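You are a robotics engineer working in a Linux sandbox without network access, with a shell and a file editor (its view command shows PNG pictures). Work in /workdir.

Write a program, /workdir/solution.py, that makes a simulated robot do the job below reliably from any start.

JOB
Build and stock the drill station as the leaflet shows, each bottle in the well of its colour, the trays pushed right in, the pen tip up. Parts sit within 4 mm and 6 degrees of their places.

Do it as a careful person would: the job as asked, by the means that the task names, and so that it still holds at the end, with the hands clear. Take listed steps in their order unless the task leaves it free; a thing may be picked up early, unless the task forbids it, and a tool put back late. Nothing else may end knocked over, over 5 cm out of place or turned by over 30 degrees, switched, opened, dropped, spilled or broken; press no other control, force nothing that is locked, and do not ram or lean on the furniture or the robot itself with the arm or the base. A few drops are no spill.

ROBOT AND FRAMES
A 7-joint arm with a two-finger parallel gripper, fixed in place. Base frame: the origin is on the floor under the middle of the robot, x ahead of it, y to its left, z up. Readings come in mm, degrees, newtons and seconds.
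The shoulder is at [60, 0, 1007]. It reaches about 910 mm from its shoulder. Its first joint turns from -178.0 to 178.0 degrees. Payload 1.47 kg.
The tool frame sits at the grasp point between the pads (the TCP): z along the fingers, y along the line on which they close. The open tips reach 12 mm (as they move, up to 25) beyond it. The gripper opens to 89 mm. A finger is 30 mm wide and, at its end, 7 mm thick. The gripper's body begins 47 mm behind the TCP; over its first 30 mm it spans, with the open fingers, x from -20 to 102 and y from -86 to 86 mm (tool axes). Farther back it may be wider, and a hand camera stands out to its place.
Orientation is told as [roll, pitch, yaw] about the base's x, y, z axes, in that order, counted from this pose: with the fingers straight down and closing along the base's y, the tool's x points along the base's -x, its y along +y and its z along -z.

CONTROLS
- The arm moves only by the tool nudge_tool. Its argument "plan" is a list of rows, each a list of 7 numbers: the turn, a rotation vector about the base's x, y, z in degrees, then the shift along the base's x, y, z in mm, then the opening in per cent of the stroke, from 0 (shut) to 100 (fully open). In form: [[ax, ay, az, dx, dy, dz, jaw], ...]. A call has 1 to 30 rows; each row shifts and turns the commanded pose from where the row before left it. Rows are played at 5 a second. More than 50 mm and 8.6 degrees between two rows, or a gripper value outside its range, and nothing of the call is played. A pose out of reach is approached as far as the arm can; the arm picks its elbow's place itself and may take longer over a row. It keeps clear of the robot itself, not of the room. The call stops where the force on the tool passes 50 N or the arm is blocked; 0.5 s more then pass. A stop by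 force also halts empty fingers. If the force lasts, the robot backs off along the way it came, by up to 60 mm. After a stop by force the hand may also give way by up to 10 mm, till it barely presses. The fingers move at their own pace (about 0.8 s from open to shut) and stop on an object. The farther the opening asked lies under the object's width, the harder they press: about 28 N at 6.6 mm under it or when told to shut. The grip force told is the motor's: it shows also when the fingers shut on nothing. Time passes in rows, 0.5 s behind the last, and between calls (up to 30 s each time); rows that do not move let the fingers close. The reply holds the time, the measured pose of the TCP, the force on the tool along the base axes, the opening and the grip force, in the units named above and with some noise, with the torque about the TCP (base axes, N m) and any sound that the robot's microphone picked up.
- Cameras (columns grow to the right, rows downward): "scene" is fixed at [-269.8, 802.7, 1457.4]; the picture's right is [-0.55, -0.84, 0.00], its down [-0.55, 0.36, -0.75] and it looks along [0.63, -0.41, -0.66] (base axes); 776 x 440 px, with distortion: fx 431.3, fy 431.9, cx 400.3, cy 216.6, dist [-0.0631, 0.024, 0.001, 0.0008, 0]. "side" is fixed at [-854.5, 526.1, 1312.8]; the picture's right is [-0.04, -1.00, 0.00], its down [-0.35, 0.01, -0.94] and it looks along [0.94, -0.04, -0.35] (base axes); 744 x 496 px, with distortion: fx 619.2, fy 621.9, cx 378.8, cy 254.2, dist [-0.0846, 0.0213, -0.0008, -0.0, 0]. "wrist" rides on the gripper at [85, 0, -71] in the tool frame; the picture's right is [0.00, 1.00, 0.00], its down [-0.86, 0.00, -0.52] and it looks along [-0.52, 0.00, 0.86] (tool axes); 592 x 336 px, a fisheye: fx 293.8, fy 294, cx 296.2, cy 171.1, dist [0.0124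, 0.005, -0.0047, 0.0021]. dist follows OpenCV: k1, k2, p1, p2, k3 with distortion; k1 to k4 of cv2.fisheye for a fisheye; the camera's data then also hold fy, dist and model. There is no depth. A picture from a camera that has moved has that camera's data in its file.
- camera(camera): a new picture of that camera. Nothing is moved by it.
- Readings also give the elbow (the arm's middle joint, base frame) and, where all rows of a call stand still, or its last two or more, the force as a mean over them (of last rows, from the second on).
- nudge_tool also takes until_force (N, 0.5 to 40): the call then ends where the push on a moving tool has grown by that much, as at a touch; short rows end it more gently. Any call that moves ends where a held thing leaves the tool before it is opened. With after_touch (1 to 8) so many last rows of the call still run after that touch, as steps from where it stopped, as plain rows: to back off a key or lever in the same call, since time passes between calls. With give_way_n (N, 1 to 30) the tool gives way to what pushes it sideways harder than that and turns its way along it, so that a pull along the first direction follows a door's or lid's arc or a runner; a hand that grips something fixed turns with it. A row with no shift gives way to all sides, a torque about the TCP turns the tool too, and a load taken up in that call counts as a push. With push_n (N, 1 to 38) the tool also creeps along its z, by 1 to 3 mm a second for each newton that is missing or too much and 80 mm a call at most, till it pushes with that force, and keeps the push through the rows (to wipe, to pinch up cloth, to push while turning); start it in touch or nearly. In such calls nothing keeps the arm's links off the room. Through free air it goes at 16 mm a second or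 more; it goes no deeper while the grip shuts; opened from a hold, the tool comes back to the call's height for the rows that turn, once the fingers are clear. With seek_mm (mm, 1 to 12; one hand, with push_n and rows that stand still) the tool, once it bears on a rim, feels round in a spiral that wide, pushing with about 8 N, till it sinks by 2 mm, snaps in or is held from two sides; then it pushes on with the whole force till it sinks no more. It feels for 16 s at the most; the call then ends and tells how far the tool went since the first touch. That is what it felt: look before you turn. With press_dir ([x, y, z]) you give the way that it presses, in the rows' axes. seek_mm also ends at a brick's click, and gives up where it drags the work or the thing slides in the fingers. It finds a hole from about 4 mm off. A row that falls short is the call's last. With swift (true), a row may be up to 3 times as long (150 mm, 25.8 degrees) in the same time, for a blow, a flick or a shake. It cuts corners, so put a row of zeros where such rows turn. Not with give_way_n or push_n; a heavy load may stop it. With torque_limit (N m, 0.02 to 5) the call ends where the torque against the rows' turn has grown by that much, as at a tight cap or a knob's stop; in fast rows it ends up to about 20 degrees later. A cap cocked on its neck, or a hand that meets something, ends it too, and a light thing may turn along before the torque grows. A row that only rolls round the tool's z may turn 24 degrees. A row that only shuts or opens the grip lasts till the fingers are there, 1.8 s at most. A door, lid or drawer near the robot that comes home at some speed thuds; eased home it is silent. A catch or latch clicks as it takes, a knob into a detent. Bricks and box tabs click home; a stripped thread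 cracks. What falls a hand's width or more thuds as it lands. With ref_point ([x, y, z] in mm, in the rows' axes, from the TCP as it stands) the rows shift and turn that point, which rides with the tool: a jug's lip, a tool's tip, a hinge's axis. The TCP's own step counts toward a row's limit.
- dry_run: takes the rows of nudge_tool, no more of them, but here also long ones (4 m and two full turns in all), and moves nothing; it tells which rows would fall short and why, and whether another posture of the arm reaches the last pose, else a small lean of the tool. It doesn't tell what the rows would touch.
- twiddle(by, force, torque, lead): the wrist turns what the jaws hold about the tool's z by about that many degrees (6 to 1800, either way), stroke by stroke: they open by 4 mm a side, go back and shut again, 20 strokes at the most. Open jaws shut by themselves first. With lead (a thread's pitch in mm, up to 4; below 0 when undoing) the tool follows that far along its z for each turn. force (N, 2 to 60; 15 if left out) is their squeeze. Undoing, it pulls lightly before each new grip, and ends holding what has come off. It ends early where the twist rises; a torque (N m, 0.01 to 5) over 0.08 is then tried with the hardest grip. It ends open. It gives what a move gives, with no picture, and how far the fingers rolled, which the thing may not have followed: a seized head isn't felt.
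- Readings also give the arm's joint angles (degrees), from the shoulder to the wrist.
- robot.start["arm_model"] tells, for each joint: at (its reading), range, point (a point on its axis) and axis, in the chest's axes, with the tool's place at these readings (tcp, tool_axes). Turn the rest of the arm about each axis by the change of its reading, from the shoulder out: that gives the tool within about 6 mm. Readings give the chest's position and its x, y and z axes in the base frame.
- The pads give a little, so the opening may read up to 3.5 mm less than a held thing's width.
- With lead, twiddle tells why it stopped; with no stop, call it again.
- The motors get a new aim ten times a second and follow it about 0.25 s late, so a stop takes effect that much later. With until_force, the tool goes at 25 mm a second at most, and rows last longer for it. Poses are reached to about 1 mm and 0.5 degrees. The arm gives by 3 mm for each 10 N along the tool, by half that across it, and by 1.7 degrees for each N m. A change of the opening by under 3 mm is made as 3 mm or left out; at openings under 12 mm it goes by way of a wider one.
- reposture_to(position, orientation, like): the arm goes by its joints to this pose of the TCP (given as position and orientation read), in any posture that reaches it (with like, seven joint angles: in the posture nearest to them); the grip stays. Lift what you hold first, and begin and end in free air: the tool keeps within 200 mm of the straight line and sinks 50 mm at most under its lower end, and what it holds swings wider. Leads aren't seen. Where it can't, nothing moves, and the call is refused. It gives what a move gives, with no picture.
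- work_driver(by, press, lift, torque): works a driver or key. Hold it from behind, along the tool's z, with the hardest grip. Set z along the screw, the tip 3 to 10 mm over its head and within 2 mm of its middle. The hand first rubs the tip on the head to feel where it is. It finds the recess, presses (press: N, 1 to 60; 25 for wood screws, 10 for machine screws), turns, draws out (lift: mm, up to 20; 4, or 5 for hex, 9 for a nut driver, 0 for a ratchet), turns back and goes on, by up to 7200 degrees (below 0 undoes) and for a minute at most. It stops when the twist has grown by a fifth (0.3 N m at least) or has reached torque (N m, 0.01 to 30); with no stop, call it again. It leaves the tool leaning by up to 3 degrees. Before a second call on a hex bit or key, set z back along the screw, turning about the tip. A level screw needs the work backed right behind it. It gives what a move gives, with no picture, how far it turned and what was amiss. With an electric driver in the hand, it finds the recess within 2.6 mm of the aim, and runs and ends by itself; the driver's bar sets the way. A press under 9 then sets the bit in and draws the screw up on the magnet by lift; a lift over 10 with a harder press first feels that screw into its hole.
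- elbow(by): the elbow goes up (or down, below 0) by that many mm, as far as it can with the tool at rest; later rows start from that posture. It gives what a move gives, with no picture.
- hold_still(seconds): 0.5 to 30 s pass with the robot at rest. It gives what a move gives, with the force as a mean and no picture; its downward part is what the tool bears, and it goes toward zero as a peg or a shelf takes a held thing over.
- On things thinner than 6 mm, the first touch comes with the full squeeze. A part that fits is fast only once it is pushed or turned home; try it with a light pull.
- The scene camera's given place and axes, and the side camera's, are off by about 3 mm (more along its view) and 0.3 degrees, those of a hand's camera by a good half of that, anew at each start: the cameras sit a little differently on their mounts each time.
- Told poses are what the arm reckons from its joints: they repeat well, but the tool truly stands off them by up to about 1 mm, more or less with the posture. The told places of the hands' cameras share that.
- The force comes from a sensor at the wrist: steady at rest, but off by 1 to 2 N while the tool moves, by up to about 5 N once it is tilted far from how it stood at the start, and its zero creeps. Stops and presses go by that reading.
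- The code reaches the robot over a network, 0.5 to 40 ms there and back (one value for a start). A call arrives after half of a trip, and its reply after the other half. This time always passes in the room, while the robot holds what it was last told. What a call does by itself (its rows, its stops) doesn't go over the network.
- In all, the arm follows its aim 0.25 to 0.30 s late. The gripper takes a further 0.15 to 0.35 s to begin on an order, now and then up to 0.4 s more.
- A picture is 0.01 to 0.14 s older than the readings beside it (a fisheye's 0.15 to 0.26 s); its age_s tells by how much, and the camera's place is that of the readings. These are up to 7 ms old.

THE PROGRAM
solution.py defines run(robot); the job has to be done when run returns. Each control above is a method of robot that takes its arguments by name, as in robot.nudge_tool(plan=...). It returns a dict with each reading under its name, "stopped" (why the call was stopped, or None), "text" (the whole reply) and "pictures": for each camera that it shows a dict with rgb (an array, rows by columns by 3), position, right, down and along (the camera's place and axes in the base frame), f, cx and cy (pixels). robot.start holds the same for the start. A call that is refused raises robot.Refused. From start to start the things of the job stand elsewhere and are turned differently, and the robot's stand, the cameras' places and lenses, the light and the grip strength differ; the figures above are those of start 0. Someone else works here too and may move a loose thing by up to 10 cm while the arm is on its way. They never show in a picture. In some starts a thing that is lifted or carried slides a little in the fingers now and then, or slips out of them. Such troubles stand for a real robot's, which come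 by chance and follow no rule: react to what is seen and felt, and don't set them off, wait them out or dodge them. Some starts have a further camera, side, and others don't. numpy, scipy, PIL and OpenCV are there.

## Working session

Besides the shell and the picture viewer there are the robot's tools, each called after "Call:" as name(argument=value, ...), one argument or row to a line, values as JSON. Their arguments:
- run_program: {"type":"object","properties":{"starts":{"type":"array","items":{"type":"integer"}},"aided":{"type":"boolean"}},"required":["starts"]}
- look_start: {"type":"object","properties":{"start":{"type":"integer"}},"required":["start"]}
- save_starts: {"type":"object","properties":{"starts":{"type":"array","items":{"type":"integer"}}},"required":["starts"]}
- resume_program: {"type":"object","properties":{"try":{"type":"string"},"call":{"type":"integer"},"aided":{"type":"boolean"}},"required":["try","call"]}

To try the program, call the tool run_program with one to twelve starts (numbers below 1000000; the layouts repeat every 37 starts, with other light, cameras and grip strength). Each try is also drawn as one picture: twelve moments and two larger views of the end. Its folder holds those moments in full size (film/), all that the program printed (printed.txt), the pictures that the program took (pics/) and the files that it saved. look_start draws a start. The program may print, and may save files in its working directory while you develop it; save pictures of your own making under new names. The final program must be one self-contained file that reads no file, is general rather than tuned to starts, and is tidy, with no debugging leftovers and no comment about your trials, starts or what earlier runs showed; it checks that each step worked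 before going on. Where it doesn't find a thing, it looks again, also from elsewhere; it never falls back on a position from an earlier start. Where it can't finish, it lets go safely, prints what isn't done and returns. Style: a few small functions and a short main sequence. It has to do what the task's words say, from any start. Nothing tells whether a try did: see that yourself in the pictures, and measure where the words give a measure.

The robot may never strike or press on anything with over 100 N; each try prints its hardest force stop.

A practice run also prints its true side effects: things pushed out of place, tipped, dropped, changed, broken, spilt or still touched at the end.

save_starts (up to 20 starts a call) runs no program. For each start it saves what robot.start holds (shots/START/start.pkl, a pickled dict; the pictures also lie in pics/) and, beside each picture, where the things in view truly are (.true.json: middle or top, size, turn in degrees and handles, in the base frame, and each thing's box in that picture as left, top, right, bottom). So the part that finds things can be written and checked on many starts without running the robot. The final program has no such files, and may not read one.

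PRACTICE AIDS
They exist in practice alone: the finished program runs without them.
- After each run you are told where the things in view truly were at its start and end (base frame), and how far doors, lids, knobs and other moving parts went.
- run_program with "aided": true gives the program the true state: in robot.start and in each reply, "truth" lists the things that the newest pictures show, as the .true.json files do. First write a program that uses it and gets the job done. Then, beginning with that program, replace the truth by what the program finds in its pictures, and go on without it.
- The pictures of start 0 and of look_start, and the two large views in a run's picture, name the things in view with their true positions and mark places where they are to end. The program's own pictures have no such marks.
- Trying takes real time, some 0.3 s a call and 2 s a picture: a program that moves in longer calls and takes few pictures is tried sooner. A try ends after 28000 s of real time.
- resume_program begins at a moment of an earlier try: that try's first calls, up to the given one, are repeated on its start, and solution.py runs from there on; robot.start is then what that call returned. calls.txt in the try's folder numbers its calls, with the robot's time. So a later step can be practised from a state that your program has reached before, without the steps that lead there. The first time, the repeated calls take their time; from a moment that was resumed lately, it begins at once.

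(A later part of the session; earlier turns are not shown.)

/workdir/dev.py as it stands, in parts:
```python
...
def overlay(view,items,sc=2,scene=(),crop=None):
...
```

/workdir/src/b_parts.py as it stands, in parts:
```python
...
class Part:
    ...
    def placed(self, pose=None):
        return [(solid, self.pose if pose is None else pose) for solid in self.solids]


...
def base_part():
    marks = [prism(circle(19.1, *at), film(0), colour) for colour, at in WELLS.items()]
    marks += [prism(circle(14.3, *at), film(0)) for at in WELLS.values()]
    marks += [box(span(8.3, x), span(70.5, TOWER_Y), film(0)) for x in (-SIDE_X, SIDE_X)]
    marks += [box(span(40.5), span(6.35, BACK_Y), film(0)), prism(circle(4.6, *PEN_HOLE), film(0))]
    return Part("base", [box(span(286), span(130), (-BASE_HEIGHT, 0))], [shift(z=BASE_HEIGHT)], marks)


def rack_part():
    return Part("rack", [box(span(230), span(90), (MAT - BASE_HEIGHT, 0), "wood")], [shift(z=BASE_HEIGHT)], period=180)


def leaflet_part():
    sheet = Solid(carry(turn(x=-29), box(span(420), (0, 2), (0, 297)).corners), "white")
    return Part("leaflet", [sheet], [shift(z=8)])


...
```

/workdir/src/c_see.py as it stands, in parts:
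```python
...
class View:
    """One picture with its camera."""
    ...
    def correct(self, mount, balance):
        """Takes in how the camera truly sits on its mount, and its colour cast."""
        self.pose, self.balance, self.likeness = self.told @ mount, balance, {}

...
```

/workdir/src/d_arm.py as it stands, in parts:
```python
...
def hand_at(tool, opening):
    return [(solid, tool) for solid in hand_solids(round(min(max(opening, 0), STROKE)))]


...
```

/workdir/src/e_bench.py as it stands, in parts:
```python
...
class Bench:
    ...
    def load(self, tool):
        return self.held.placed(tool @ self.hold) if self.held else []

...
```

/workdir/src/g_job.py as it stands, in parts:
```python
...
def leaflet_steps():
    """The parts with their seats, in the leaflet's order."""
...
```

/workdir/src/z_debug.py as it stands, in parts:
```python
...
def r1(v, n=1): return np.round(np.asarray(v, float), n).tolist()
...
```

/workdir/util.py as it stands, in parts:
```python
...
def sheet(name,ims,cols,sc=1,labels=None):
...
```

```bash
cd /workdir && grep -E "PLAN|SETBACK|search|fit take" runs/007_start0/log.txt | cut -c1-150 | sed -n '32,60p'; echo; grep -E "PLAN|SETBACK|search|fit take" runs/007_start1/log.txt | cut -c1-150 | sed -n '32,56p'
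```

```text
 212.5  fit take yellow bottle pic 24 score 0.89 d [0.0, -0.1, 0.2] [0.0, 0.0, 0.2]
 259.2 PLAN green bottle  lean 0/0 cost 0.0 w 28.6 [14.0, 22.0, 0.0, 101.0, 0.0, 57.0, 39.0] [39.0, 33.0, 0.0, 85.0, 0.0, 63.0, 108.0]
 264.9  fit take green bottle pic 28 score 0.58 d [-0.9, -0.4, 0.0] [-0.0, -0.0, -0.0]
 270.3  fit take green bottle pic 29 score 0.47 d [-0.1, -0.3, -0.1] [-0.0, 0.0, 0.0]
 305.9 PLAN teal bottle  lean 0/0 cost 0.0 w 28.6 [91.0, 36.0, 0.0, 79.0, 0.0, 65.0, 40.0] [62.0, 24.0, 0.0, 99.0, 0.0, 58.0, 42.0]
 310.3  fit take teal bottle pic 33 score 0.53 d [-0.4, -0.3, 0.0] [0.0, 0.0, -0.2]
 314.1  fit take teal bottle pic 34 score 0.36 d [0.2, -1.1, 0.0] [-0.0, 0.0, -0.5]
 314.1 SETBACK the teal bottle is not where it was
 321.0  search teal bottle 2 ([-415.7, -117.3, -16.1], 'yaw -2 tilt 3.2 score 0.71')
 321.0 PLAN teal bottle  lean 3/0 cost 0.3 w 28.6 [92.0, 34.0, -0.0, 84.0, -2.0, 60.0, -31.0] [62.0, 24.0, 0.0, 99.0, 0.0, 58.0, 42.0]
 324.9  fit take teal bottle pic 37 score 0.67 d [0.3, -0.3, 0.0] [-0.0, 0.0, 0.1]
 328.9  fit take teal bottle pic 38 score 0.49 d [0.2, 0.5, 0.1] [-0.0, 0.0, 0.2]
 408.9 PLAN blue bottle PARK lean 15/0 cost 7.9 w 50.7 [6.0, 53.0, 3.0, 55.0, 9.0, 61.0, -48.0] [46.0, 9.0, 0.0, 125.0, 0.0, 46.0, -4.0]
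 434.9  fit take blue bottle pic 42 score 0.51 d [-0.4, -0.2, -0.1] [0.0, -0.0, -0.7]
 442.4  fit take blue bottle pic 43 score 0.36 d [0.1, 0.0, -0.1] [0.0, 0.0, 0.3]
 442.4 SETBACK the blue bottle is not where it was
 449.9  search blue bottle 2 ([442.4, -40.3, -8.7], 'yaw 1 tilt 90.0 score 0.49')
 449.9 PLAN blue bottle PARK lean 15/0 cost 7.9 w 50.7 [6.0, 53.0, 3.0, 56.0, 9.0, 61.0, -47.0] [46.0, 9.0, 0.0, 125.0, 0.0, 46.0, -4.0]
 474.4  fit take blue bottle pic 46 score 0.49 d [-0.1, -0.9, -0.1] [0.0, -0.0, 0.5]
 480.4  fit take blue bottle pic 47 score 0.36 d [0.2, 0.3, 0.0] [-0.0, 0.0, -0.3]
 480.4 SETBACK the blue bottle is not where it was
 488.0  search blue bottle 2 ([444.7, -41.4, -12.2], 'yaw 1 tilt 90.0 score 0.52')
 488.0 PLAN blue bottle PARK lean 15/0 cost 6.9 w 50.7 [5.0, 51.0, 4.0, 61.0, 9.0, 57.0, -49.0] [46.0, 7.0, 0.0, 127.0, 0.0, 45.0, -4.0]
 513.4  fit take blue bottle pic 50 score 0.50 d [-2.0, -0.5, 0.0] [-0.0, -0.0, -0.4]
 520.1  fit take blue bottle pic 51 score 0.37 d [0.3, -1.0, -0.1] [-0.0, 0.0, -0.8]
 520.1 SETBACK the blue bottle is not where it was
 527.6  search blue bottle 2 ([441.6, -39.6, -6.9], 'yaw 0 tilt 90.0 score 0.48')
 527.6 PLAN blue bottle PARK lean 15/0 cost 7.0 w 28.6 [5.0, 56.0, 3.0, 54.0, 9.0, 59.0, 42.0] [45.0, 9.0, 0.0, 126.0, 0.0, 45.0, 84.0]
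 554.5  fit take blue bottle pic 54 score 0.50 d [1.1, -1.0, -0.2] [-0.0, -0.0, 0.4]

 238.6 PLAN green bottle  lean 0/0 cost 0.0 w 28.6 [-44.0, -0.0, 0.0, 131.0, 0.0, 50.0, 32.0] [-17.0, 5.0, 0.0, 125.0, 0.0, 51.0, -91.0]
 243.6  fit take green bottle pic 28 score 0.55 d [-0.3, -0.0, 0.0] [-0.0, 0.0, -0.1]
 247.5  fit take green bottle pic 29 score 0.49 d [-0.1, -0.3, -0.0] [-0.0, 0.0, -0.1]
 280.5 PLAN teal bottle  lean 0/0 cost 0.3 w 28.6 [48.0, 18.0, 0.0, 107.0, 0.0, 55.0, -40.0] [15.0, -4.0, 0.0, 135.0, 0.0, 49.0, -14.0]
 285.6  fit take teal bottle pic 33 score 0.32 d [0.0, -0.6, 0.1] [-0.0, 0.0, 0.1]
 285.6 SETBACK the teal bottle is not where it was
 293.5  search teal bottle 2 ([-417.5, -86.3, -16.0], 'yaw 0 tilt 0.0 score 0.56')
 293.5 PLAN teal bottle  lean 0/0 cost 0.3 w 28.6 [48.0, 18.0, 0.0, 106.0, 0.0, 55.0, -41.0] [15.0, -4.0, 0.0, 135.0, 0.0, 49.0, -14.0]
 297.8  fit take teal bottle pic 36 score 0.52 d [0.2, 0.1, 0.0] [0.0, 0.0, 0.1]
 301.5  fit take teal bottle pic 37 score 0.48 d [0.2, -0.1, -0.1] [-0.0, -0.0, 0.1]
 331.3 PLAN blue bottle PARK lean 0/0 cost 2.5 w 28.6 [-47.0, 40.0, 0.0, 79.0, 0.0, 61.0, 43.0] [-10.0, -20.0, 0.0, 157.0, 0.0, 43.0, 80.0]
 357.8  fit take blue bottle pic 41 score 0.64 d [-0.2, -0.1, -0.1] [0.0, -0.0, -0.3]
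 362.5  fit take blue bottle pic 42 score 0.57 d [-0.5, 0.1, -0.1] [0.0, -0.0, 0.2]
 391.4  search blue bottle 2 ([3.6, -135.7, -7.5], 'yaw -0 tilt 90.0 score 0.72')
 391.4 PLAN blue bottle  lean 35/55 cost 14.3 w 28.6 [-28.0, -6.0, -3.0, 146.0, 33.0, 64.0, 39.0] [-103.0, 48.0, 76.0, 146.0, -140.0, -12.0, 59.0]
 399.6  fit take blue bottle pic 46 score 0.46 d [0.3, 0.3, -0.2] [0.0, -0.0, -0.2]
 403.5  fit take blue bottle pic 47 score 0.35 d [0.2, -0.0, 0.2] [0.0, 0.0, -0.8]
 403.5 SETBACK the blue bottle is not where it was
 411.2  search blue bottle 2 ([3.5, -135.7, -8.2], 'yaw -1 tilt 90.0 score 0.72')
 411.2 PLAN blue bottle  lean 35/55 cost 15.0 w 28.6 [-28.0, -6.0, -3.0, 146.0, 33.0, 63.0, 39.0] [-103.0, 48.0, 76.0, 146.0, -140.0, -12.0, 59.0]
 419.8  fit take blue bottle pic 50 score 0.55 d [-0.1, 0.0, -0.1] [0.0, -0.0, -0.2]
 423.7  fit take blue bottle pic 51 score 0.43 d [-0.5, 0.1, 0.2] [-0.0, -0.0, 0.4]
 461.7 PLAN purple bottle  lean 0/0 cost 2.3 w 28.6 [-36.0, 21.0, 0.0, 101.0, 0.0, 58.0, 25.0] [-12.0, -5.0, 0.0, 136.0, 0.0, 49.0, -12.0]
 471.1  fit take purple bottle pic 55 score 0.49 d [-0.3, 0.0, 0.0] [0.0, 0.0, 0.2]
 476.4  fit take purple bottle pic 56 score 0.38 d [-0.0, -0.0, 0.0] [0.0, 0.0, 0.1]
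```

```bash
cd /workdir && cat >> dev.py <<'E'
class Run:
    def __init__(s,d):
        s.d=glob.glob(f'/workdir/runs/{d}')[0]; s.S=pickle.load(open(s.d+'/states.pkl','rb'))
        s.files=sorted(f for f in glob.glob(s.d+'/pics/*_wrist.png'))
        s.files=s.files[len(s.files)-len(s.S):]
        s.parts={p.name:p for p in [p for p,_ in leaflet_steps()]+[base_part(),rack_part(),leaflet_part()]}
    def view(s,i):
        st=s.S[i]; c=dict(st['cam']); c['rgb']=cv2.imread(s.files[i])[...,::-1].copy()
        v=View(c,hand_at(st['tool'],st['opening'])[:6]); k=s.S[max(i,min(5,len(s.S)-1))]; v.correct(k['mount'],k['balance']); return v
    def scene(s,i,*without):
        st=s.S[i]; return [x for n,P in st['poses'].items() if P is not None and n not in without and n!=st['held'] for x in s.parts[n].placed(P)]
    def show(s,i,sc=2,crop=None,only=None):
        st=s.S[i]; return overlay(s.view(i),[(s.parts[n],P) for n,g,P,x in st['fits'] if not only or only in n],sc,s.scene(i,*[f[0] for f in st['fits']]),crop)
E
python -c "
from dev import *
r=Run('007_start0'); r1=Run('007_start1'); print(len(r.files),len(r.S),r.files[:2])
sheet('a',[r.show(i,3,50,'bottle') for i in (14,16,34,43)]+[r1.show(i,3,50,'bottle') for i in (33,47,52,56)],4,1)
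sheet('b',[r.view(i).lens['rgb'] for i in range(4,13)],3,.9)
"
```

```text
66 66 ['/workdir/runs/007_start0/pics/003_wrist.png', '/workdir/runs/007_start0/pics/005_wrist.png']
```

```bash
cd /workdir; ls; wc -l src/*.py
```

```text
all_truth.txt
build.py
cal0.npy
col1.py
dev.py
leaflets.pkl
m1.py
m2.py
m3.py
meas.py
pics
runs
shots
solution.py
src
start0
t1.py
t2.py
t3.py
t4.py
t5.py
t6.py
t7.py
t8.py
t9.py
util.py
v
xlib.py
  148 src/a_geo.py
  137 src/b_parts.py
  249 src/c_see.py
  131 src/d_arm.py
  151 src/e_bench.py
  139 src/f_plan.py
  161 src/g_job.py
   83 src/z_debug.py
 1199 total
```

```bash
cd /workdir; cat src/a_geo.py src/b_parts.py
```

```text
"""Builds and stocks the drill station.

Lengths are in mm, angles in degrees, forces in newtons; a pose is a 4x4 matrix.
Every part is a handful of convex solids. The same model serves to find the part
in the pictures, to measure how it sits in the fingers and to keep the hand clear of it.
"""
import time
from dataclasses import dataclass, field
from functools import lru_cache
from itertools import product

import cv2
import numpy as np
from numpy.linalg import inv, norm
from scipy.spatial import ConvexHull
from scipy.spatial.transform import Rotation


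class Setback(Exception):
    """A step did not work out."""


# ---------------------------------------------------------------- geometry

def shift(x=0.0, y=0.0, z=0.0):
    pose = np.eye(4)
    pose[:3, 3] = x, y, z
    return pose


def turn(x=0.0, y=0.0, z=0.0):
    """The pose for a rotation vector."""
    pose = np.eye(4)
    pose[:3, :3] = cv2.Rodrigues(np.radians([x, y, z], dtype=float))[0]
    return pose


def twist(step):
    return shift(*step[:3]) @ turn(*step[3:])


def carry(pose, points):
    return points @ pose[:3, :3].T + pose[:3, 3]


def unit(vectors):
    return vectors / (norm(vectors, axis=-1, keepdims=True) + 1e-12)


def difference(start, end):
    """The shift and the rotation vector that lead from one pose to another."""
    rotation = Rotation.from_matrix(end[:3, :3] @ start[:3, :3].T)
    return end[:3, 3] - start[:3, 3], rotation.as_rotvec(degrees=True)


def angle(a, b):
    return np.degrees(np.arccos(np.clip(unit(a) @ unit(b), -1, 1)))


class Solid:
    """A convex piece of a thing, with points strung along its edges."""

    def __init__(self, corners, colour=None):
        corners = np.array(corners, float)
        hull = ConvexHull(corners)
        self.colour, self.corners = colour, corners
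        self.centre = (corners.min(0) + corners.max(0)) / 2
        self.radius = norm(corners - self.centre, axis=1).max()
        self.planes = np.unique(hull.equations.round(5), axis=0)
        rows = []
        for face, corner in np.ndindex(hull.neighbors.shape):
            other = hull.neighbors[face, corner]
            planes = hull.equations[[face, other]]
            a, b = corners[np.delete(hull.simplices[face], corner)]
            if other > face and planes[0, :3] @ planes[1, :3] < 0.9999 and norm(b - a) > 0.5:
                count = int(np.clip(norm(b - a) / 3, 1, 40))
                for share in (np.arange(count) + 0.5) / count:
                    rows.append(np.r_[a + share * (b - a), unit(b - a), planes.ravel()])
        self.points, self.tangents, *self.faces = np.split(np.array(rows), [3, 6, 10], axis=1)

    def showing(self, eye, up):
        """Which edge points the eye sees plainly: the rim of the lit top, and the outline."""
        facing = np.array([face @ np.r_[eye, 1] > 0 for face in self.faces])
        rising = np.array([face[:, :3] @ up for face in self.faces])
        rim = (facing & (rising > 0.8) & (rising[::-1] < 0.6)).any(0)
        rays = self.points - eye
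        wall = np.ptp(self.corners @ up) * abs(unit(np.cross(rays, self.tangents)) @ up) / norm(rays, axis=1)
        return rim | (facing[0] != facing[1]) & ((rising.min(0) > -0.8) | (wall > 0.02))

    def gap(self, points):
        """How near the nearest of the points comes; below zero inside."""
        return (points @ self.planes[:, :3].T + self.planes[:, 3]).max(1).min()

    def crossing(self, eye, points):
        """Where the rays enter the solid (1 is at the point); inf where they miss."""
        rate = (points - eye) @ self.planes[:, :3].T + 1e-9
        at = -(self.planes @ np.r_[eye, 1] + 0.3) / rate
        enter = np.where(rate < 0, at, 0).max(1)
        return np.where(enter < np.where(rate > 0, at, np.inf).min(1), enter, np.inf)


def prism(outline, zs, colour=None):
    return Solid([(x, y, z) for x, y in outline for z in zs], colour)


def box(xs, ys, zs, colour=None):
    return prism(product(xs, ys), zs, colour)


def circle(radius, x=0.0, y=0.0):
    count = 24 if radius > 8 else 12
    turns = np.arange(count) * 2 * np.pi / count
    return np.c_[x + radius * np.cos(turns), y + radius * np.sin(turns)]


def turned(profile, colour=None):
    """A round solid from pairs of radius and height."""
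    return Solid([(x, y, z) for radius, z in profile for x, y in circle(radius)], colour)


def span(width, middle=0.0):
    return middle - width / 2, middle + width / 2


def film(z):
    """The heights of a marking that lies on a face at z."""
    return z - 0.01, z


def clearance(these, those):
    """The least gap between two lists of (solid, pose), 30 at the most."""
    if not these or not those:
        return 30.0
    centres = [np.array([carry(pose, solid.centre) for solid, pose in group]) for group in (these, those)]
    radii = [np.array([solid.radius for solid, _ in group]) for group in (these, those)]
    apart = norm(centres[0][:, None] - centres[1], axis=2) - radii[0][:, None] - radii[1]
    least = 30.0
    for i, j in zip(*np.unravel_index(np.argsort(apart, axis=None), apart.shape)):
        if apart[i, j] >= least or least < 0:
            break
        (a, pose_a), (b, pose_b) = these[i], those[j]
        a_in_b = inv(pose_b) @ pose_a
        if b.gap(carry(a_in_b, a.corners.mean(0))[None]) - a.radius < least:
            least = min(least, b.gap(carry(a_in_b, np.vstack([a.points, a.corners]))),
                        a.gap(carry(inv(a_in_b), np.vstack([b.points, b.corners]))))
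    return least


# ---------------------------------------------------------------- the kit
# The station's frame lies in the middle of the base's top face: x runs along
# the base, y from the open front of the tower to its back.

BASE_HEIGHT, MAT, WELL_DEPTH, TAB = 22.0, 6.0, 16.0, 13.0
WELLS = {"red": (-121, 2), "orange": (-76, 2), "yellow": (76, 2), "green": (121, 2),
         "teal": (-121, -43), "blue": (-76, -43), "purple": (76, -43), "pink": (121, -43)}
TOWER_Y, SIDE_X, BACK_Y, TOWER_HEIGHT = -8.0, 33.0, 45.0, 93.5
RAIL_TOPS = {"blue": 10.0, "pink": 31.0, "yellow": 52.0, "teal": 73.0}
PEN_HOLE = (98, 44)
DOWN = np.diag([-1.0, 1.0, -1.0, 1.0])      # the tool's pose at zero orientation


@dataclass(eq=False)
class Grip:
    tool: np.ndarray    # the tool's pose in the part's frame
    width: float
    cost: float = 0.0


@dataclass(eq=False)
class Part:
    name: str
    solids: list                                # its main body comes first
    rests: list                                 # the ways it can stand or lie on the table
    marks: list = field(default_factory=list)   # holes and rims: seen, but no obstacle
    period: int = 360                           # it looks the same after this turn about its z; 0 if round
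    grips: list = field(default_factory=list)
    pose: np.ndarray = None

    @property
    def middle(self):
        corners = np.vstack([solid.corners for solid in self.solids])
        return (corners.min(0) + corners.max(0)) / 2

    def placed(self, pose=None):
        return [(solid, self.pose if pose is None else pose) for solid in self.solids]


def tip_reach(opening):
    """How far the finger tips stand beyond the TCP."""
    return np.sqrt(55 ** 2 - (opening / 2 - 9.035) ** 2) - 30.04


def pinches(frame, width, tilt, depth=0.0, aside=0.0, cost=0.0):
    """Grips that close along the frame's y, tilted about it, with the camera on either side.

    The tips reach depth beyond the frame's origin and stand aside along their own edge.
    """
    fingers = frame @ turn(y=tilt) @ shift(aside, 0, tip_reach(width) - depth)
    return [Grip(fingers @ turn(z=spin) @ DOWN, width, cost) for spin in (0, 180)]


def all_round(z, width, tilt, **how):
    return [grip for spin in range(0, 360 if tilt else 180, 15)
            for grip in pinches(shift(z=z) @ turn(z=spin), width, tilt, **how)]


def sine(degrees):
    return abs(np.sin(np.radians(degrees)))


def base_part():
    marks = [prism(circle(19.1, *at), film(0), colour) for colour, at in WELLS.items()]
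    marks += [prism(circle(14.3, *at), film(0)) for at in WELLS.values()]
    marks += [box(span(8.3, x), span(70.5, TOWER_Y), film(0)) for x in (-SIDE_X, SIDE_X)]
    marks += [box(span(40.5), span(6.35, BACK_Y), film(0)), prism(circle(4.6, *PEN_HOLE), film(0))]
    return Part("base", [box(span(286), span(130), (-BASE_HEIGHT, 0))], [shift(z=BASE_HEIGHT)], marks)


def rack_part():
    return Part("rack", [box(span(230), span(90), (MAT - BASE_HEIGHT, 0), "wood")], [shift(z=BASE_HEIGHT)], period=180)


def leaflet_part():
    sheet = Solid(carry(turn(x=-29), box(span(420), (0, 2), (0, 297)).corners), "white")
    return Part("leaflet", [sheet], [shift(z=8)])


def bottle_part(colour):
    solids = [turned([(12, 1.5), (12, 39)], colour), turned([(14.3, 39), (14.3, 50.7)], colour)]
    grips = [grip for tilt, z, depth in ((0, 36, 0), (15, 36, 0), (30, 36, 0), (45, 36, 0), (55, 37, 3), (70, 38, 6),
                                         (90, 40, 6), (110, 46, 5), (130, 50, 1))
             for grip in all_round(z, 28.6, tilt, depth=depth)]
    grips += [grip for spin in range(0, 360, 15) for aside in (-6, 0, 6)
              for grip in pinches(shift(z=25.4) @ turn(z=spin) @ turn(x=90), 50.7, 0, 2, aside, cost=3)]
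    return Part(colour + " bottle", solids, [shift(z=MAT - 1), shift(z=14) @ turn(y=90)], period=0, grips=grips)


def side_part(name):
    solids = [box(span(8), span(96), (0, TOWER_HEIGHT), "wood"),
              box(span(8), span(49.6), (TOWER_HEIGHT, TOWER_HEIGHT + 8), "wood"),
              box(span(8), span(70), (-TAB, 0), "wood")]
    solids += [box((4, 10), span(96), (top - 2.5, top), "dark") for top in RAIL_TOPS.values()]
    grips = [grip for tilt in range(-40, 41, 10) for grip in pinches(shift(z=78 + 15 * sine(tilt)) @ turn(z=90), 8, tilt)]
    return Part(name, solids, [shift(z=BASE_HEIGHT)], grips=grips)


def back_part():
    solids = [box(span(56), span(6), (0, 92), "wood"), box(span(40), span(6), (-TAB, 0), "wood")]
    grips = [grip for tilt in range(-40, 41, 10) for grip in pinches(shift(z=77 + 10 * sine(tilt)), 6, tilt)]
    return Part("back", solids, [shift(z=BASE_HEIGHT)], period=180, grips=grips)


def roof_part():
    solids = [box(span(94), span(100), (0, 8), "wood"), turned([(22, 8), (22, 20)])]
    marks = [box(span(9.4, x), span(51.6), film(8)) for x in (-SIDE_X, SIDE_X)] + [prism(circle(17.4), film(20))]
    grips = all_round(10.5, 44, 0) + all_round(13, 44, 20, aside=-7, cost=1)
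    return Part("roof", solids, [shift(z=MAT)], marks, 180, grips)


def tray_part(colour):
    """Its frame lies under the middle of its far end."""
    outer, inner = ([(side * x, y) for x, y in half for side in (-1, 1)] for half in (
        [(28, -96), (28, -4.7), (23.3, 0)], [(25, -93), (25, -6), (22, -3)]))
    solids = [prism(outer, (0, 11.7), colour), box(span(13.8), (-120, -96), (0, 11), colour)]
    grips = [grip for tilt, y in ((0, -128), (15, -127), (25, -121), (32, -118), (40, -117))
             for grip in pinches(shift(0, y, 1.5) @ turn(z=-90), 13.8, tilt, aside=-15)]
    grips += [grip for tilt in (-15, -30) for grip in pinches(shift(0, -99, 1.5) @ turn(z=-90), 13.8, tilt, aside=15)]
    grips += [grip for tilt in (-25, 0, 25) for grip in pinches(shift(0, -52, 7) @ turn(z=90), 56, tilt, aside=-tilt / 4, cost=1)]
    return Part(colour + " tray", solids, [shift(z=MAT - 1)], [prism(inner, film(11.7))], grips=grips)


def pen_part():
    solids = [turned([(5, 37), (6.5, 41), (6.5, 68), (5, 72)], "dark"), turned([(4.2, -TAB), (4.2, 37)], "orange"),
              turned([(5, 72), (2, 89)], "orange"), turned([(1.1, 89), (1.1, 98)])]
    grips = [grip for tilt in (0, 15, 30, 45) for grip in all_round(46, 13, tilt)]
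    return Part("pen", solids, [shift(z=BASE_HEIGHT)], period=0, grips=grips)


def pot_part():
    grips = all_round(14, 31.6, 0) + all_round(16.5, 31.6, 20, aside=-8, cost=1)
    grips += [grip for tilt in (0, 20, 40) for grip in all_round(12, 31.6, tilt, cost=1)]
    return Part("wax pot", [turned([(15.8, 0), (15.8, 22.5)])], [shift(z=MAT - 1)],
                [prism(circle(11.5), film(22.5), "wax")], 0, grips)
```

```bash
cd /workdir; cat src/c_see.py src/d_arm.py
```

```text
# ---------------------------------------------------------------- seeing

# hue, how far it may stray, least saturation
COLOURS = {"red": (0, 9, 0.3), "orange": (22, 7, 0.5), "yellow": (54, 13, 0.45), "green": (130, 20, 0.2),
           "teal": (178, 16, 0.15), "blue": (225, 16, 0.25), "purple": (276, 18, 0.2),
           "pink": (337, 12, 0.17), "wood": (36, 12, 0.2), "wax": (6, 11, 0.3)}


class View:
    """One picture with its camera."""

    def __init__(self, picture, hand=()):
        self.lens, self.hand = picture, list(hand)
        self.rgb = cv2.GaussianBlur(picture["rgb"].astype(np.float32), (0, 0), 0.7)
        self.told = shift(*picture["position"])
        self.told[:3, :3] = np.transpose([picture[axis] for axis in ("right", "down", "along")])
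        self.correct(np.eye(4), np.ones(3))

    def correct(self, mount, balance):
        """Takes in how the camera truly sits on its mount, and its colour cast."""
        self.pose, self.balance, self.likeness = self.told @ mount, balance, {}

    def project(self, points, pose=None):
        x, y, z = np.moveaxis(carry(inv(self.pose if pose is None else pose), points), -1, 0)
        k, radius = self.lens["dist"], np.hypot(x, y) + 1e-9
        if self.lens["model"] == "fisheye":
            off = np.arctan2(radius, z)
            scale = off * np.polyval([*k[::-1], 1], off ** 2) / radius
        else:
            z = np.maximum(z, radius / 2)
            scale = np.polyval([k[4], k[1], k[0], 1], (radius / z) ** 2) / z
        return np.stack([self.lens["f"] * x * scale + self.lens["cx"],
                         self.lens["fy"] * y * scale + self.lens["cy"]], -1)

    def contains(self, pixels):
        margin = np.minimum(pixels, np.array(self.rgb.shape[1::-1]) - 1 - pixels)
        return (margin.min(-1) > 3) & (margin.sum(-1) > 30)

    def colour(self, name):
        """How well each pixel has the colour, from 0 to 1."""
        if name not in self.likeness:
            hue, saturation, value = cv2.split(cv2.cvtColor(self.rgb * np.float32(self.balance), cv2.COLOR_RGB2HSV))
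            if name == "dark":
                match = np.clip((95 - value) / 30, 0, 1)
            elif name == "white":
                match = np.clip((value - 110) / 40, 0, 1) * np.clip((0.25 - saturation) / 0.1, 0, 1)
            else:
                middle, stray, least = COLOURS[name]
                match = (np.clip(2.5 - 2 * abs((hue - middle + 180) % 360 - 180) / stray, 0, 1)
                         * np.clip((saturation - least) / 0.1 + 0.5, 0, 1))
            self.likeness[name] = match
        return self.likeness[name]


def sample(image, pixels):
    pixels = np.float32(pixels)
    return cv2.remap(image, pixels[..., 0], pixels[..., 1], cv2.INTER_LINEAR, borderMode=cv2.BORDER_REPLICATE)


def hidden(eye, points, solids):
    """Which points have one of the (solid, pose) between them and the eye."""
    rays, found = unit(points - eye), np.zeros(len(points), bool)
    for solid, pose in solids:
        near = norm(np.cross(rays, carry(pose, solid.centre) - eye), axis=1) < solid.radius
        if near.any():
            into = inv(pose)
            found[near] |= solid.crossing(carry(into, eye), carry(into, points[near])) < 1
    return found


def outline(part, pose, eye):
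    """Points on the outlines that the part shows to the eye: place, tangent and which piece."""
    eye, pieces = carry(inv(pose), eye), part.solids + part.marks
    rows = []
    for index, piece in enumerate(pieces):
        chosen = piece.showing(eye, pose[2, :3])
        points, tangents = piece.points[chosen], piece.tangents[chosen]
        shown = np.ones(len(points), bool)
        for solid in part.solids:
            merges = solid is not piece and solid.colour and solid.colour == piece.colour
            shown &= solid.crossing(eye, points) >= (np.inf if merges else 1)
        rows.append(np.c_[points, tangents, np.full(len(points), index)][shown])
    rows = np.vstack(rows)
    return rows[:, :3], rows[:, 3:6], rows[:, 6].astype(int)


class Trace:
    """A part's outline in one view, matched to the edges found within reach (pixels) of it."""

    def __init__(self, view, part, pose, scene, reach):
        eye, self.view, self.pieces = view.pose[:3, 3], view, part.solids + part.marks
        points, tangents, index = outline(part, pose, eye)
        pixels = view.project(carry(pose, points))
        keep = view.contains(pixels)
        keep[keep] = ~hidden(eye, carry(pose, points[keep]), view.hand + scene)
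        self.points, self.index, self.pixels = points[keep], index[keep], pixels[keep]
        along = unit(view.project(carry(pose, self.points + 0.1 * tangents[keep])) - self.pixels)
        centres = view.project(carry(pose, np.array([piece.centre for piece in self.pieces])))
        across = along[:, ::-1] * [-1, 1]
        self.outward = across * np.sign(((self.pixels - centres[self.index]) * across).sum(1, keepdims=True))
        self.offset, self.weight = self.search(along, reach) if keep.any() else (np.zeros(0),) * 2

    def search(self, along, reach):
        steps = np.arange(-reach - 1, reach + 1.1, 0.5)
        line = self.pixels[:, None] + steps[:, None] * self.outward[:, None]
        left, right = (sample(self.view.rgb, line + side * along[:, None]) for side in (-0.7, 0.7))
        across = norm((left + right)[:, 2:] - (left + right)[:, :-2], axis=2) / 2
        askew = norm(left - right, axis=2)[:, 1:-1] / 1.4
        before, middle, after = across[:, :-2], across[:, 1:-1], across[:, 2:]
        peak = (middle >= before) & (middle > after) & (middle > 3) & (askew[:, 1:-1] < 0.6 * middle)
        merit = peak * np.sqrt(middle) * np.exp(-0.5 * (steps[2:-2] / reach) ** 2)
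        best = np.arange(len(merit)), merit.argmax(1)
        bend = np.minimum(before[best] - 2 * middle[best] + after[best], -1e-6)
        fine = np.clip((before[best] - after[best]) / bend / 4, -0.25, 0.25)
        return steps[2:-2][best[1]] + fine, peak[best] * np.minimum(middle[best] / 10, 1)

    def errors(self, pose, camera=None):
        moved = self.view.project(carry(pose, self.points), camera) - self.pixels
        return (moved * self.outward).sum(1) - self.offset

    def support(self):
        """For each point, from 0 to 1: an edge lies right there, with the right colour inside."""
        support = np.sqrt(self.weight) * np.clip(2 - abs(self.offset) / 0.7, 0, 1)
        inside = (self.pixels - 1.8 * self.outward)[None]
        for index in set(self.index):
            if self.pieces[index].colour:
                match = sample(self.view.colour(self.pieces[index].colour), inside)[0]
                support = np.where(self.index == index, support * (0.2 + 0.8 * match), support)
        return support


def robust_step(errors, weight, values, spread, scale):
    """One robust least-squares step on values that are expected within spread of zero."""
    now = errors(values)
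    slopes = np.transpose([(errors(values + 0.01 * step) - now) / 0.01 for step in np.eye(len(values))])
    prior, change = (2 / np.array(spread)) ** 2, np.zeros(len(values))
    for _ in range(6):
        trust = weight / (1 + ((now + slopes @ change) / scale) ** 2)
        change = -np.linalg.solve(slopes.T @ (trust[:, None] * slopes) + np.diag(prior),
                                  slopes.T @ (trust * now) + prior * values)
    return values + change


def fit(part, guess, views, scene, spread, pivot=None, reaches=(5, 3, 2, 1.5)):
    """Draws the part's outline onto the pictures' edges; returns the pose and how well it agrees.

    spread tells how far it may shift along and turn about the pivot's axes.
    """
    pivot = shift(*carry(guess, part.middle)) if pivot is None else pivot
    relative, values = inv(pivot) @ guess, np.zeros(6)

    def errors(step):
        pose = pivot @ twist(step) @ relative
        return np.concatenate([trace.errors(pose) for trace in traces])

    for reach in reaches:
        traces = [Trace(view, part, pivot @ twist(values) @ relative, scene, reach) for view in views]
        weight = np.concatenate([trace.weight for trace in traces])
        values = robust_step(errors, weight, values, spread, reach / 4)
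    pose = pivot @ twist(values) @ relative
    return pose, agreement(part, pose, views, scene)


def agreement(part, pose, views, scene):
    support = np.concatenate([Trace(view, part, pose, scene, 1.5).support() for view in views])
    return support.sum() / max(len(support), 25)


def evidence(views, points, colours):
    """Edge directions (as doubled angles) and colours that the views show on a level grid."""
    edges, seen = np.zeros(points.shape[:2], np.complex64), np.zeros(points.shape[:2], np.float32)
    tints = {colour: np.zeros_like(seen) for colour in colours}
    for view in views:
        pixels, eye = view.project(points), view.pose[:3, 3]
        coarse = points[::4, ::4]
        covered = hidden(eye, coarse.reshape(-1, 3), view.hand).reshape(coarse.shape[:2])
        covered = cv2.resize(np.float32(covered), seen.shape[::-1]) > 0
        weight = np.float32((view.contains(pixels) & ~covered) * unit(eye - points)[..., 2].clip(0) ** 2)
        image = cv2.GaussianBlur(sample(view.rgb, pixels), (0, 0), 0.6)
        slope = (cv2.Sobel(image, -1, 1, 0) + 1j * cv2.Sobel(image, -1, 0, 1)) / 8
        edges += weight * (slope ** 2).sum(2) / ((abs(slope) ** 2).sum(2) + 60)
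        for colour in colours:
            tints[colour] += weight * sample(view.colour(colour), pixels)
        seen += weight
    return edges / (seen + 0.3), {colour: tint / (seen + 0.3) for colour, tint in tints.items()}


def candidates(part, rest, views, area, size, cell):
    """Poses of a resting part within a level area (its frame and half sizes), the likeliest first."""
    pieces, rest = part.solids + part.marks, shift(*-carry(rest, part.middle)[:2]) @ rest
    points, tangents, index = outline(part, rest, np.array([0, 0, 1e5]))
    every = slice(None, None, 1 + len(points) // 120)
    points, tangents, index = carry(rest, points[every]), tangents[every] @ rest[:3, :3].T, index[every]
    places, normals = points[:, :2] @ [1, 1j], tangents[:, :2] @ [1j, -1]
    inward = carry(rest, np.array([pieces[i].centre for i in index]))[:, :2] @ [1, 1j] - places
    normals = -normals * np.sign((normals * inward.conj()).real)
    rim = int(abs(places).max() / cell) + 4
    xs, ys = (cell * np.arange(-int(half / cell) - rim, int(half / cell) + rim + 1) for half in size)
    levels = points[:, 2].max() - 4 * cell * np.round((points[:, 2].max() - points[:, 2]) / (4 * cell))
    colours = {piece.colour for piece in pieces} - {None, "wood", "dark"}
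    maps = {z: evidence(views, carry(area, np.dstack(np.broadcast_arrays(xs, ys[:, None], z))), colours)
            for z in set(levels)}

    def window(image, at):
        column, row = rim + round(at.real / cell), rim + round(at.imag / cell)
        return image[row:row + len(ys) - 2 * rim, column:column + len(xs) - 2 * rim]

    period = part.period if rest[2, 2] > 0.9 else 360
    best = heading = np.zeros((len(ys) - 2 * rim, len(xs) - 2 * rim), np.float32)
    for yaw in np.arange(0, max(period, 1), np.degrees(1.6 / rim)):
        spin, score = np.exp(1j * np.radians(yaw)), np.zeros_like(best)
        for at, normal, z, i in zip(places * spin, normals * spin, levels, index):
            edges, tints = maps[z]
            score += (window(edges, at) * np.complex64(normal.conj() ** 2)).real
            if pieces[i].colour in tints:
                tint = tints[pieces[i].colour]
                score += window(tint, at - 1.5 * cell * normal) - 0.7 * window(tint, at + 2.5 * cell * normal)
        heading, best = np.where(score > best, yaw, heading), np.maximum(score, best)
    rows, columns = np.nonzero((best == cv2.dilate(best, np.ones((5, 5)))) & (best > 0))
    order = np.argsort(-best[rows, columns])[:40]
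    return [area @ shift(xs[rim + c], ys[rim + r]) @ turn(z=heading[r, c]) @ rest
            for r, c in zip(rows[order], columns[order])]


def calibrate(base, views):
    """Measures the hand camera's seat and colour cast, and the base's pose, from views of the base."""
    start, values = base.pose, np.zeros(12)

    def errors(step):
        pose, mount = start @ twist(step[:6]), twist(step[6:])
        return np.concatenate([trace.errors(pose, trace.view.told @ mount) for trace in traces])

    for reach in (6, 4, 3, 2, 2, 1.5):
        traces = [Trace(view, base, base.pose, [], reach) for view in views]
        weight = np.concatenate([trace.weight for trace in traces])
        values = robust_step(errors, weight, values, [30, 30, 30, 0.01, 0.01, 30] + [3] * 3 + [0.17] * 3, reach / 4)
        base.pose = start @ twist(values[:6])
        for view in views:
            view.correct(twist(values[6:]), np.ones(3))
    return twist(values[6:]), colour_cast(base, views)


def colour_cast(base, views):
    """The gains that turn the base's plain middle grey."""
    spots = carry(base.pose, np.c_[circle(18, 0, TOWER_Y), np.zeros(24)])
    grey = np.mean([sample(view.rgb, view.project(spots)[None])[0] for view in views], (0, 1))
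    return grey.mean() / grey


# ---------------------------------------------------------------- the arm

STROKE = 89.0
CAMERA = np.array([85.0, 0.0, -71.0])
GAZE = unit(np.array([-0.4, 0.0, 0.92]))    # the middle of what the fingers leave free of the picture
LINK = box(span(96), span(96), span(96))


@lru_cache(maxsize=None)
def hand_solids(opening):
    """The fingers (six solids), the gripper's body, the camera and the wrist in the tool frame."""
    pad, tip = opening / 2, tip_reach(opening)
    profiles = [[(0, 0), (7, 0), (7, -10), (0, -10)], [(0, -10), (7, -10), (13, -16), (13, -36), (0, -36)],
                [(0, -36), (14, -36), (48, -62), (48, -76), (0, -76)]]
    fingers = [Solid([(x, side * (pad + y), tip + z) for y, z in profile for x in span(30)])
               for profile in profiles for side in (-1, 1)]
    body = Solid([(x * half, y, z) for half, z in ((25, -44), (40, -100), (43, -250))
                  for x, y in product((-1, 1), span(100))])
    camera = Solid(carry(shift(96, 0, -82) @ turn(y=-31), box(span(44), span(46), span(44)).corners))
    return fingers + [body, box((-60, -30), span(40), (-125, -73)), box((24, 90), span(36), (-105, -60)), camera]


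def hand_at(tool, opening):
    return [(solid, tool) for solid in hand_solids(round(min(max(opening, 0), STROKE)))]


class Arm:
    """The robot's controls, its last readings and its kinematics."""

    def __init__(self, robot):
        model, chest = robot.start["arm_model"], np.array(robot.start["chest position"])
        self.robot, self.jaw = robot, STROKE
        self.zero, self.limits = np.array(model["at"]), np.array(model["range"])
        self.pivots, self.axes = np.array(model["point"]) + chest, unit(np.array(model["axis"]))
        self.end = shift(*(model["tcp"] + chest))
        self.end[:3, :3] = Rotation.from_matrix(np.transpose(model["tool_axes"])).as_matrix()
        self.shoulder = self.pivots[1]
        self.note(robot.start)

    def note(self, reply):
        self.tool = shift(*reply["position"])
        self.tool[:3, :3] = Rotation.from_euler("xyz", reply["orientation"], degrees=True).as_matrix() @ DOWN[:3, :3]
        self.joints, self.opening = np.array(reply["joint angles"]), reply["gripper_width"]
        self.force = np.array(reply["force"])
        return reply["stopped"]

    def forward(self, joints):
        """The tool's pose, and a point on each joint's axis and its direction."""
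        chain, pivots, axes = np.eye(4), [], []
        for pivot, axis, degrees in zip(self.pivots, self.axes, joints - self.zero):
            pivots.append(carry(chain, pivot))
            axes.append(chain[:3, :3] @ axis)
            link = turn(*axis * degrees)
            link[:3, 3] = pivot - link[:3, :3] @ pivot
            chain = chain @ link
        return chain @ self.end, np.array(pivots), np.array(axes)

    def bearing(self, point):
        return np.degrees(np.arctan2(*(point - self.shoulder)[1::-1]))

    def roll(self, tool):
        """About where the last joint stands at this pose when the elbow is up."""
        upright = turn(z=-self.bearing(tool[:3, 3])) @ tool
        return -np.degrees(np.arctan2(upright[1, 0] + upright[0, 1], upright[0, 0] - upright[1, 1]))

    def postures(self, tool):
        """First guesses for solve: the elbow up with the wrist straight, or flipped over either way."""
        return [np.array([self.bearing(tool[:3, 3]), 15, 0, 110, flip, 55 if flip == 0 else -30,
                          (self.roll(tool) - flip + 180) % 360 - 180]) for flip in (0, 140, -140)]

    def solve(self, tool, joints):
        """Joint angles for a pose near the given ones, well within the arm's ranges and reach, or None."""
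        if norm(carry(tool, np.array([0, 0, -247])) - self.shoulder) > 715:
            return None
        ease = np.array([1, 1, 1, 1, 1 if abs(joints[4]) < 100 else 0.05, 1, 1])
        for _ in range(30):
            joints = np.clip(joints, self.limits[:, 0] + 12, self.limits[:, 1] - 12)
            now, pivots, axes = self.forward(joints)
            offset, rotation = difference(now, tool)
            error = np.r_[offset / 300, np.radians(rotation)]
            if abs(error).max() < 1e-3:
                return joints if norm(pivots[5] - self.shoulder) < 640 and pivots[3, 2] > self.shoulder[2] else None
            slopes = np.vstack([np.cross(axes, now[:3, 3] - pivots).T / 300, axes.T]) * ease
            step = ease * (slopes.T @ np.linalg.solve(slopes @ slopes.T + 0.001 * np.eye(6), error))
            joints = joints + np.degrees(step) * min(1, 0.4 / abs(step).max())
        return None

    def strain(self, joints):
        """A cost that grows as the arm nears the ends of its ranges and of its reach."""
        slack = np.minimum(joints - self.limits[:, 0], self.limits[:, 1] - joints)
        reach = norm(self.forward(joints)[1][5] - self.shoulder)
        return np.clip(45 - slack, 0, None).sum() / 10 + max(reach - 590, 0) / 10 + abs(joints[4]) / 100

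    def links(self, joints):
        pivots = self.forward(joints)[1]
        return [(LINK, shift(*(pivots[5] + share * (pivots[3] - pivots[5])))) for share in (0, 0.3)]

    def swing(self, joints, tool=None):
        """Goes by the joints to a posture."""
        tool = self.forward(joints)[0] if tool is None else tool
        orientation = Rotation.from_matrix((tool @ DOWN)[:3, :3]).as_euler("xyz", degrees=True)
        try:
            return self.note(self.robot.reposture_to(position=tool[:3, 3].tolist(), orientation=orientation.tolist(),
                                                     like=joints.tolist()))
        except self.robot.Refused as refusal:
            raise Setback(f"a move was refused: {refusal}") from None

    def glide(self, tool, stride=25.0, **options):
        """Goes straight to a pose, stride mm a row; tells why it stopped short, if it did."""
        offset, rotation = difference(self.tool, tool)
        count = int(max(norm(offset) / stride, norm(rotation) / 6)) + 1
        row = np.r_[rotation / count, offset / count, 100 * self.jaw / STROKE].tolist()
        for done in range(0, count, 30):
            stopped = self.note(self.robot.nudge_tool(plan=[row] * min(30, count - done), **options))
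            if stopped:
                return stopped
        return None

    def settle(self, tool, tolerance=0.3):
        """Goes to a pose in free air and works off what the joints fall short."""
        for _ in range(5):
            offset, rotation = difference(self.tool, tool)
            if norm(offset) < tolerance and norm(rotation) < tolerance / 1.5:
                break
            self.glide(tool)

    def grip(self, opening):
        self.jaw = min(opening, STROKE)
        self.note(self.robot.nudge_tool(plan=[[0, 0, 0, 0, 0, 0, 100 * self.jaw / STROKE]]))
```

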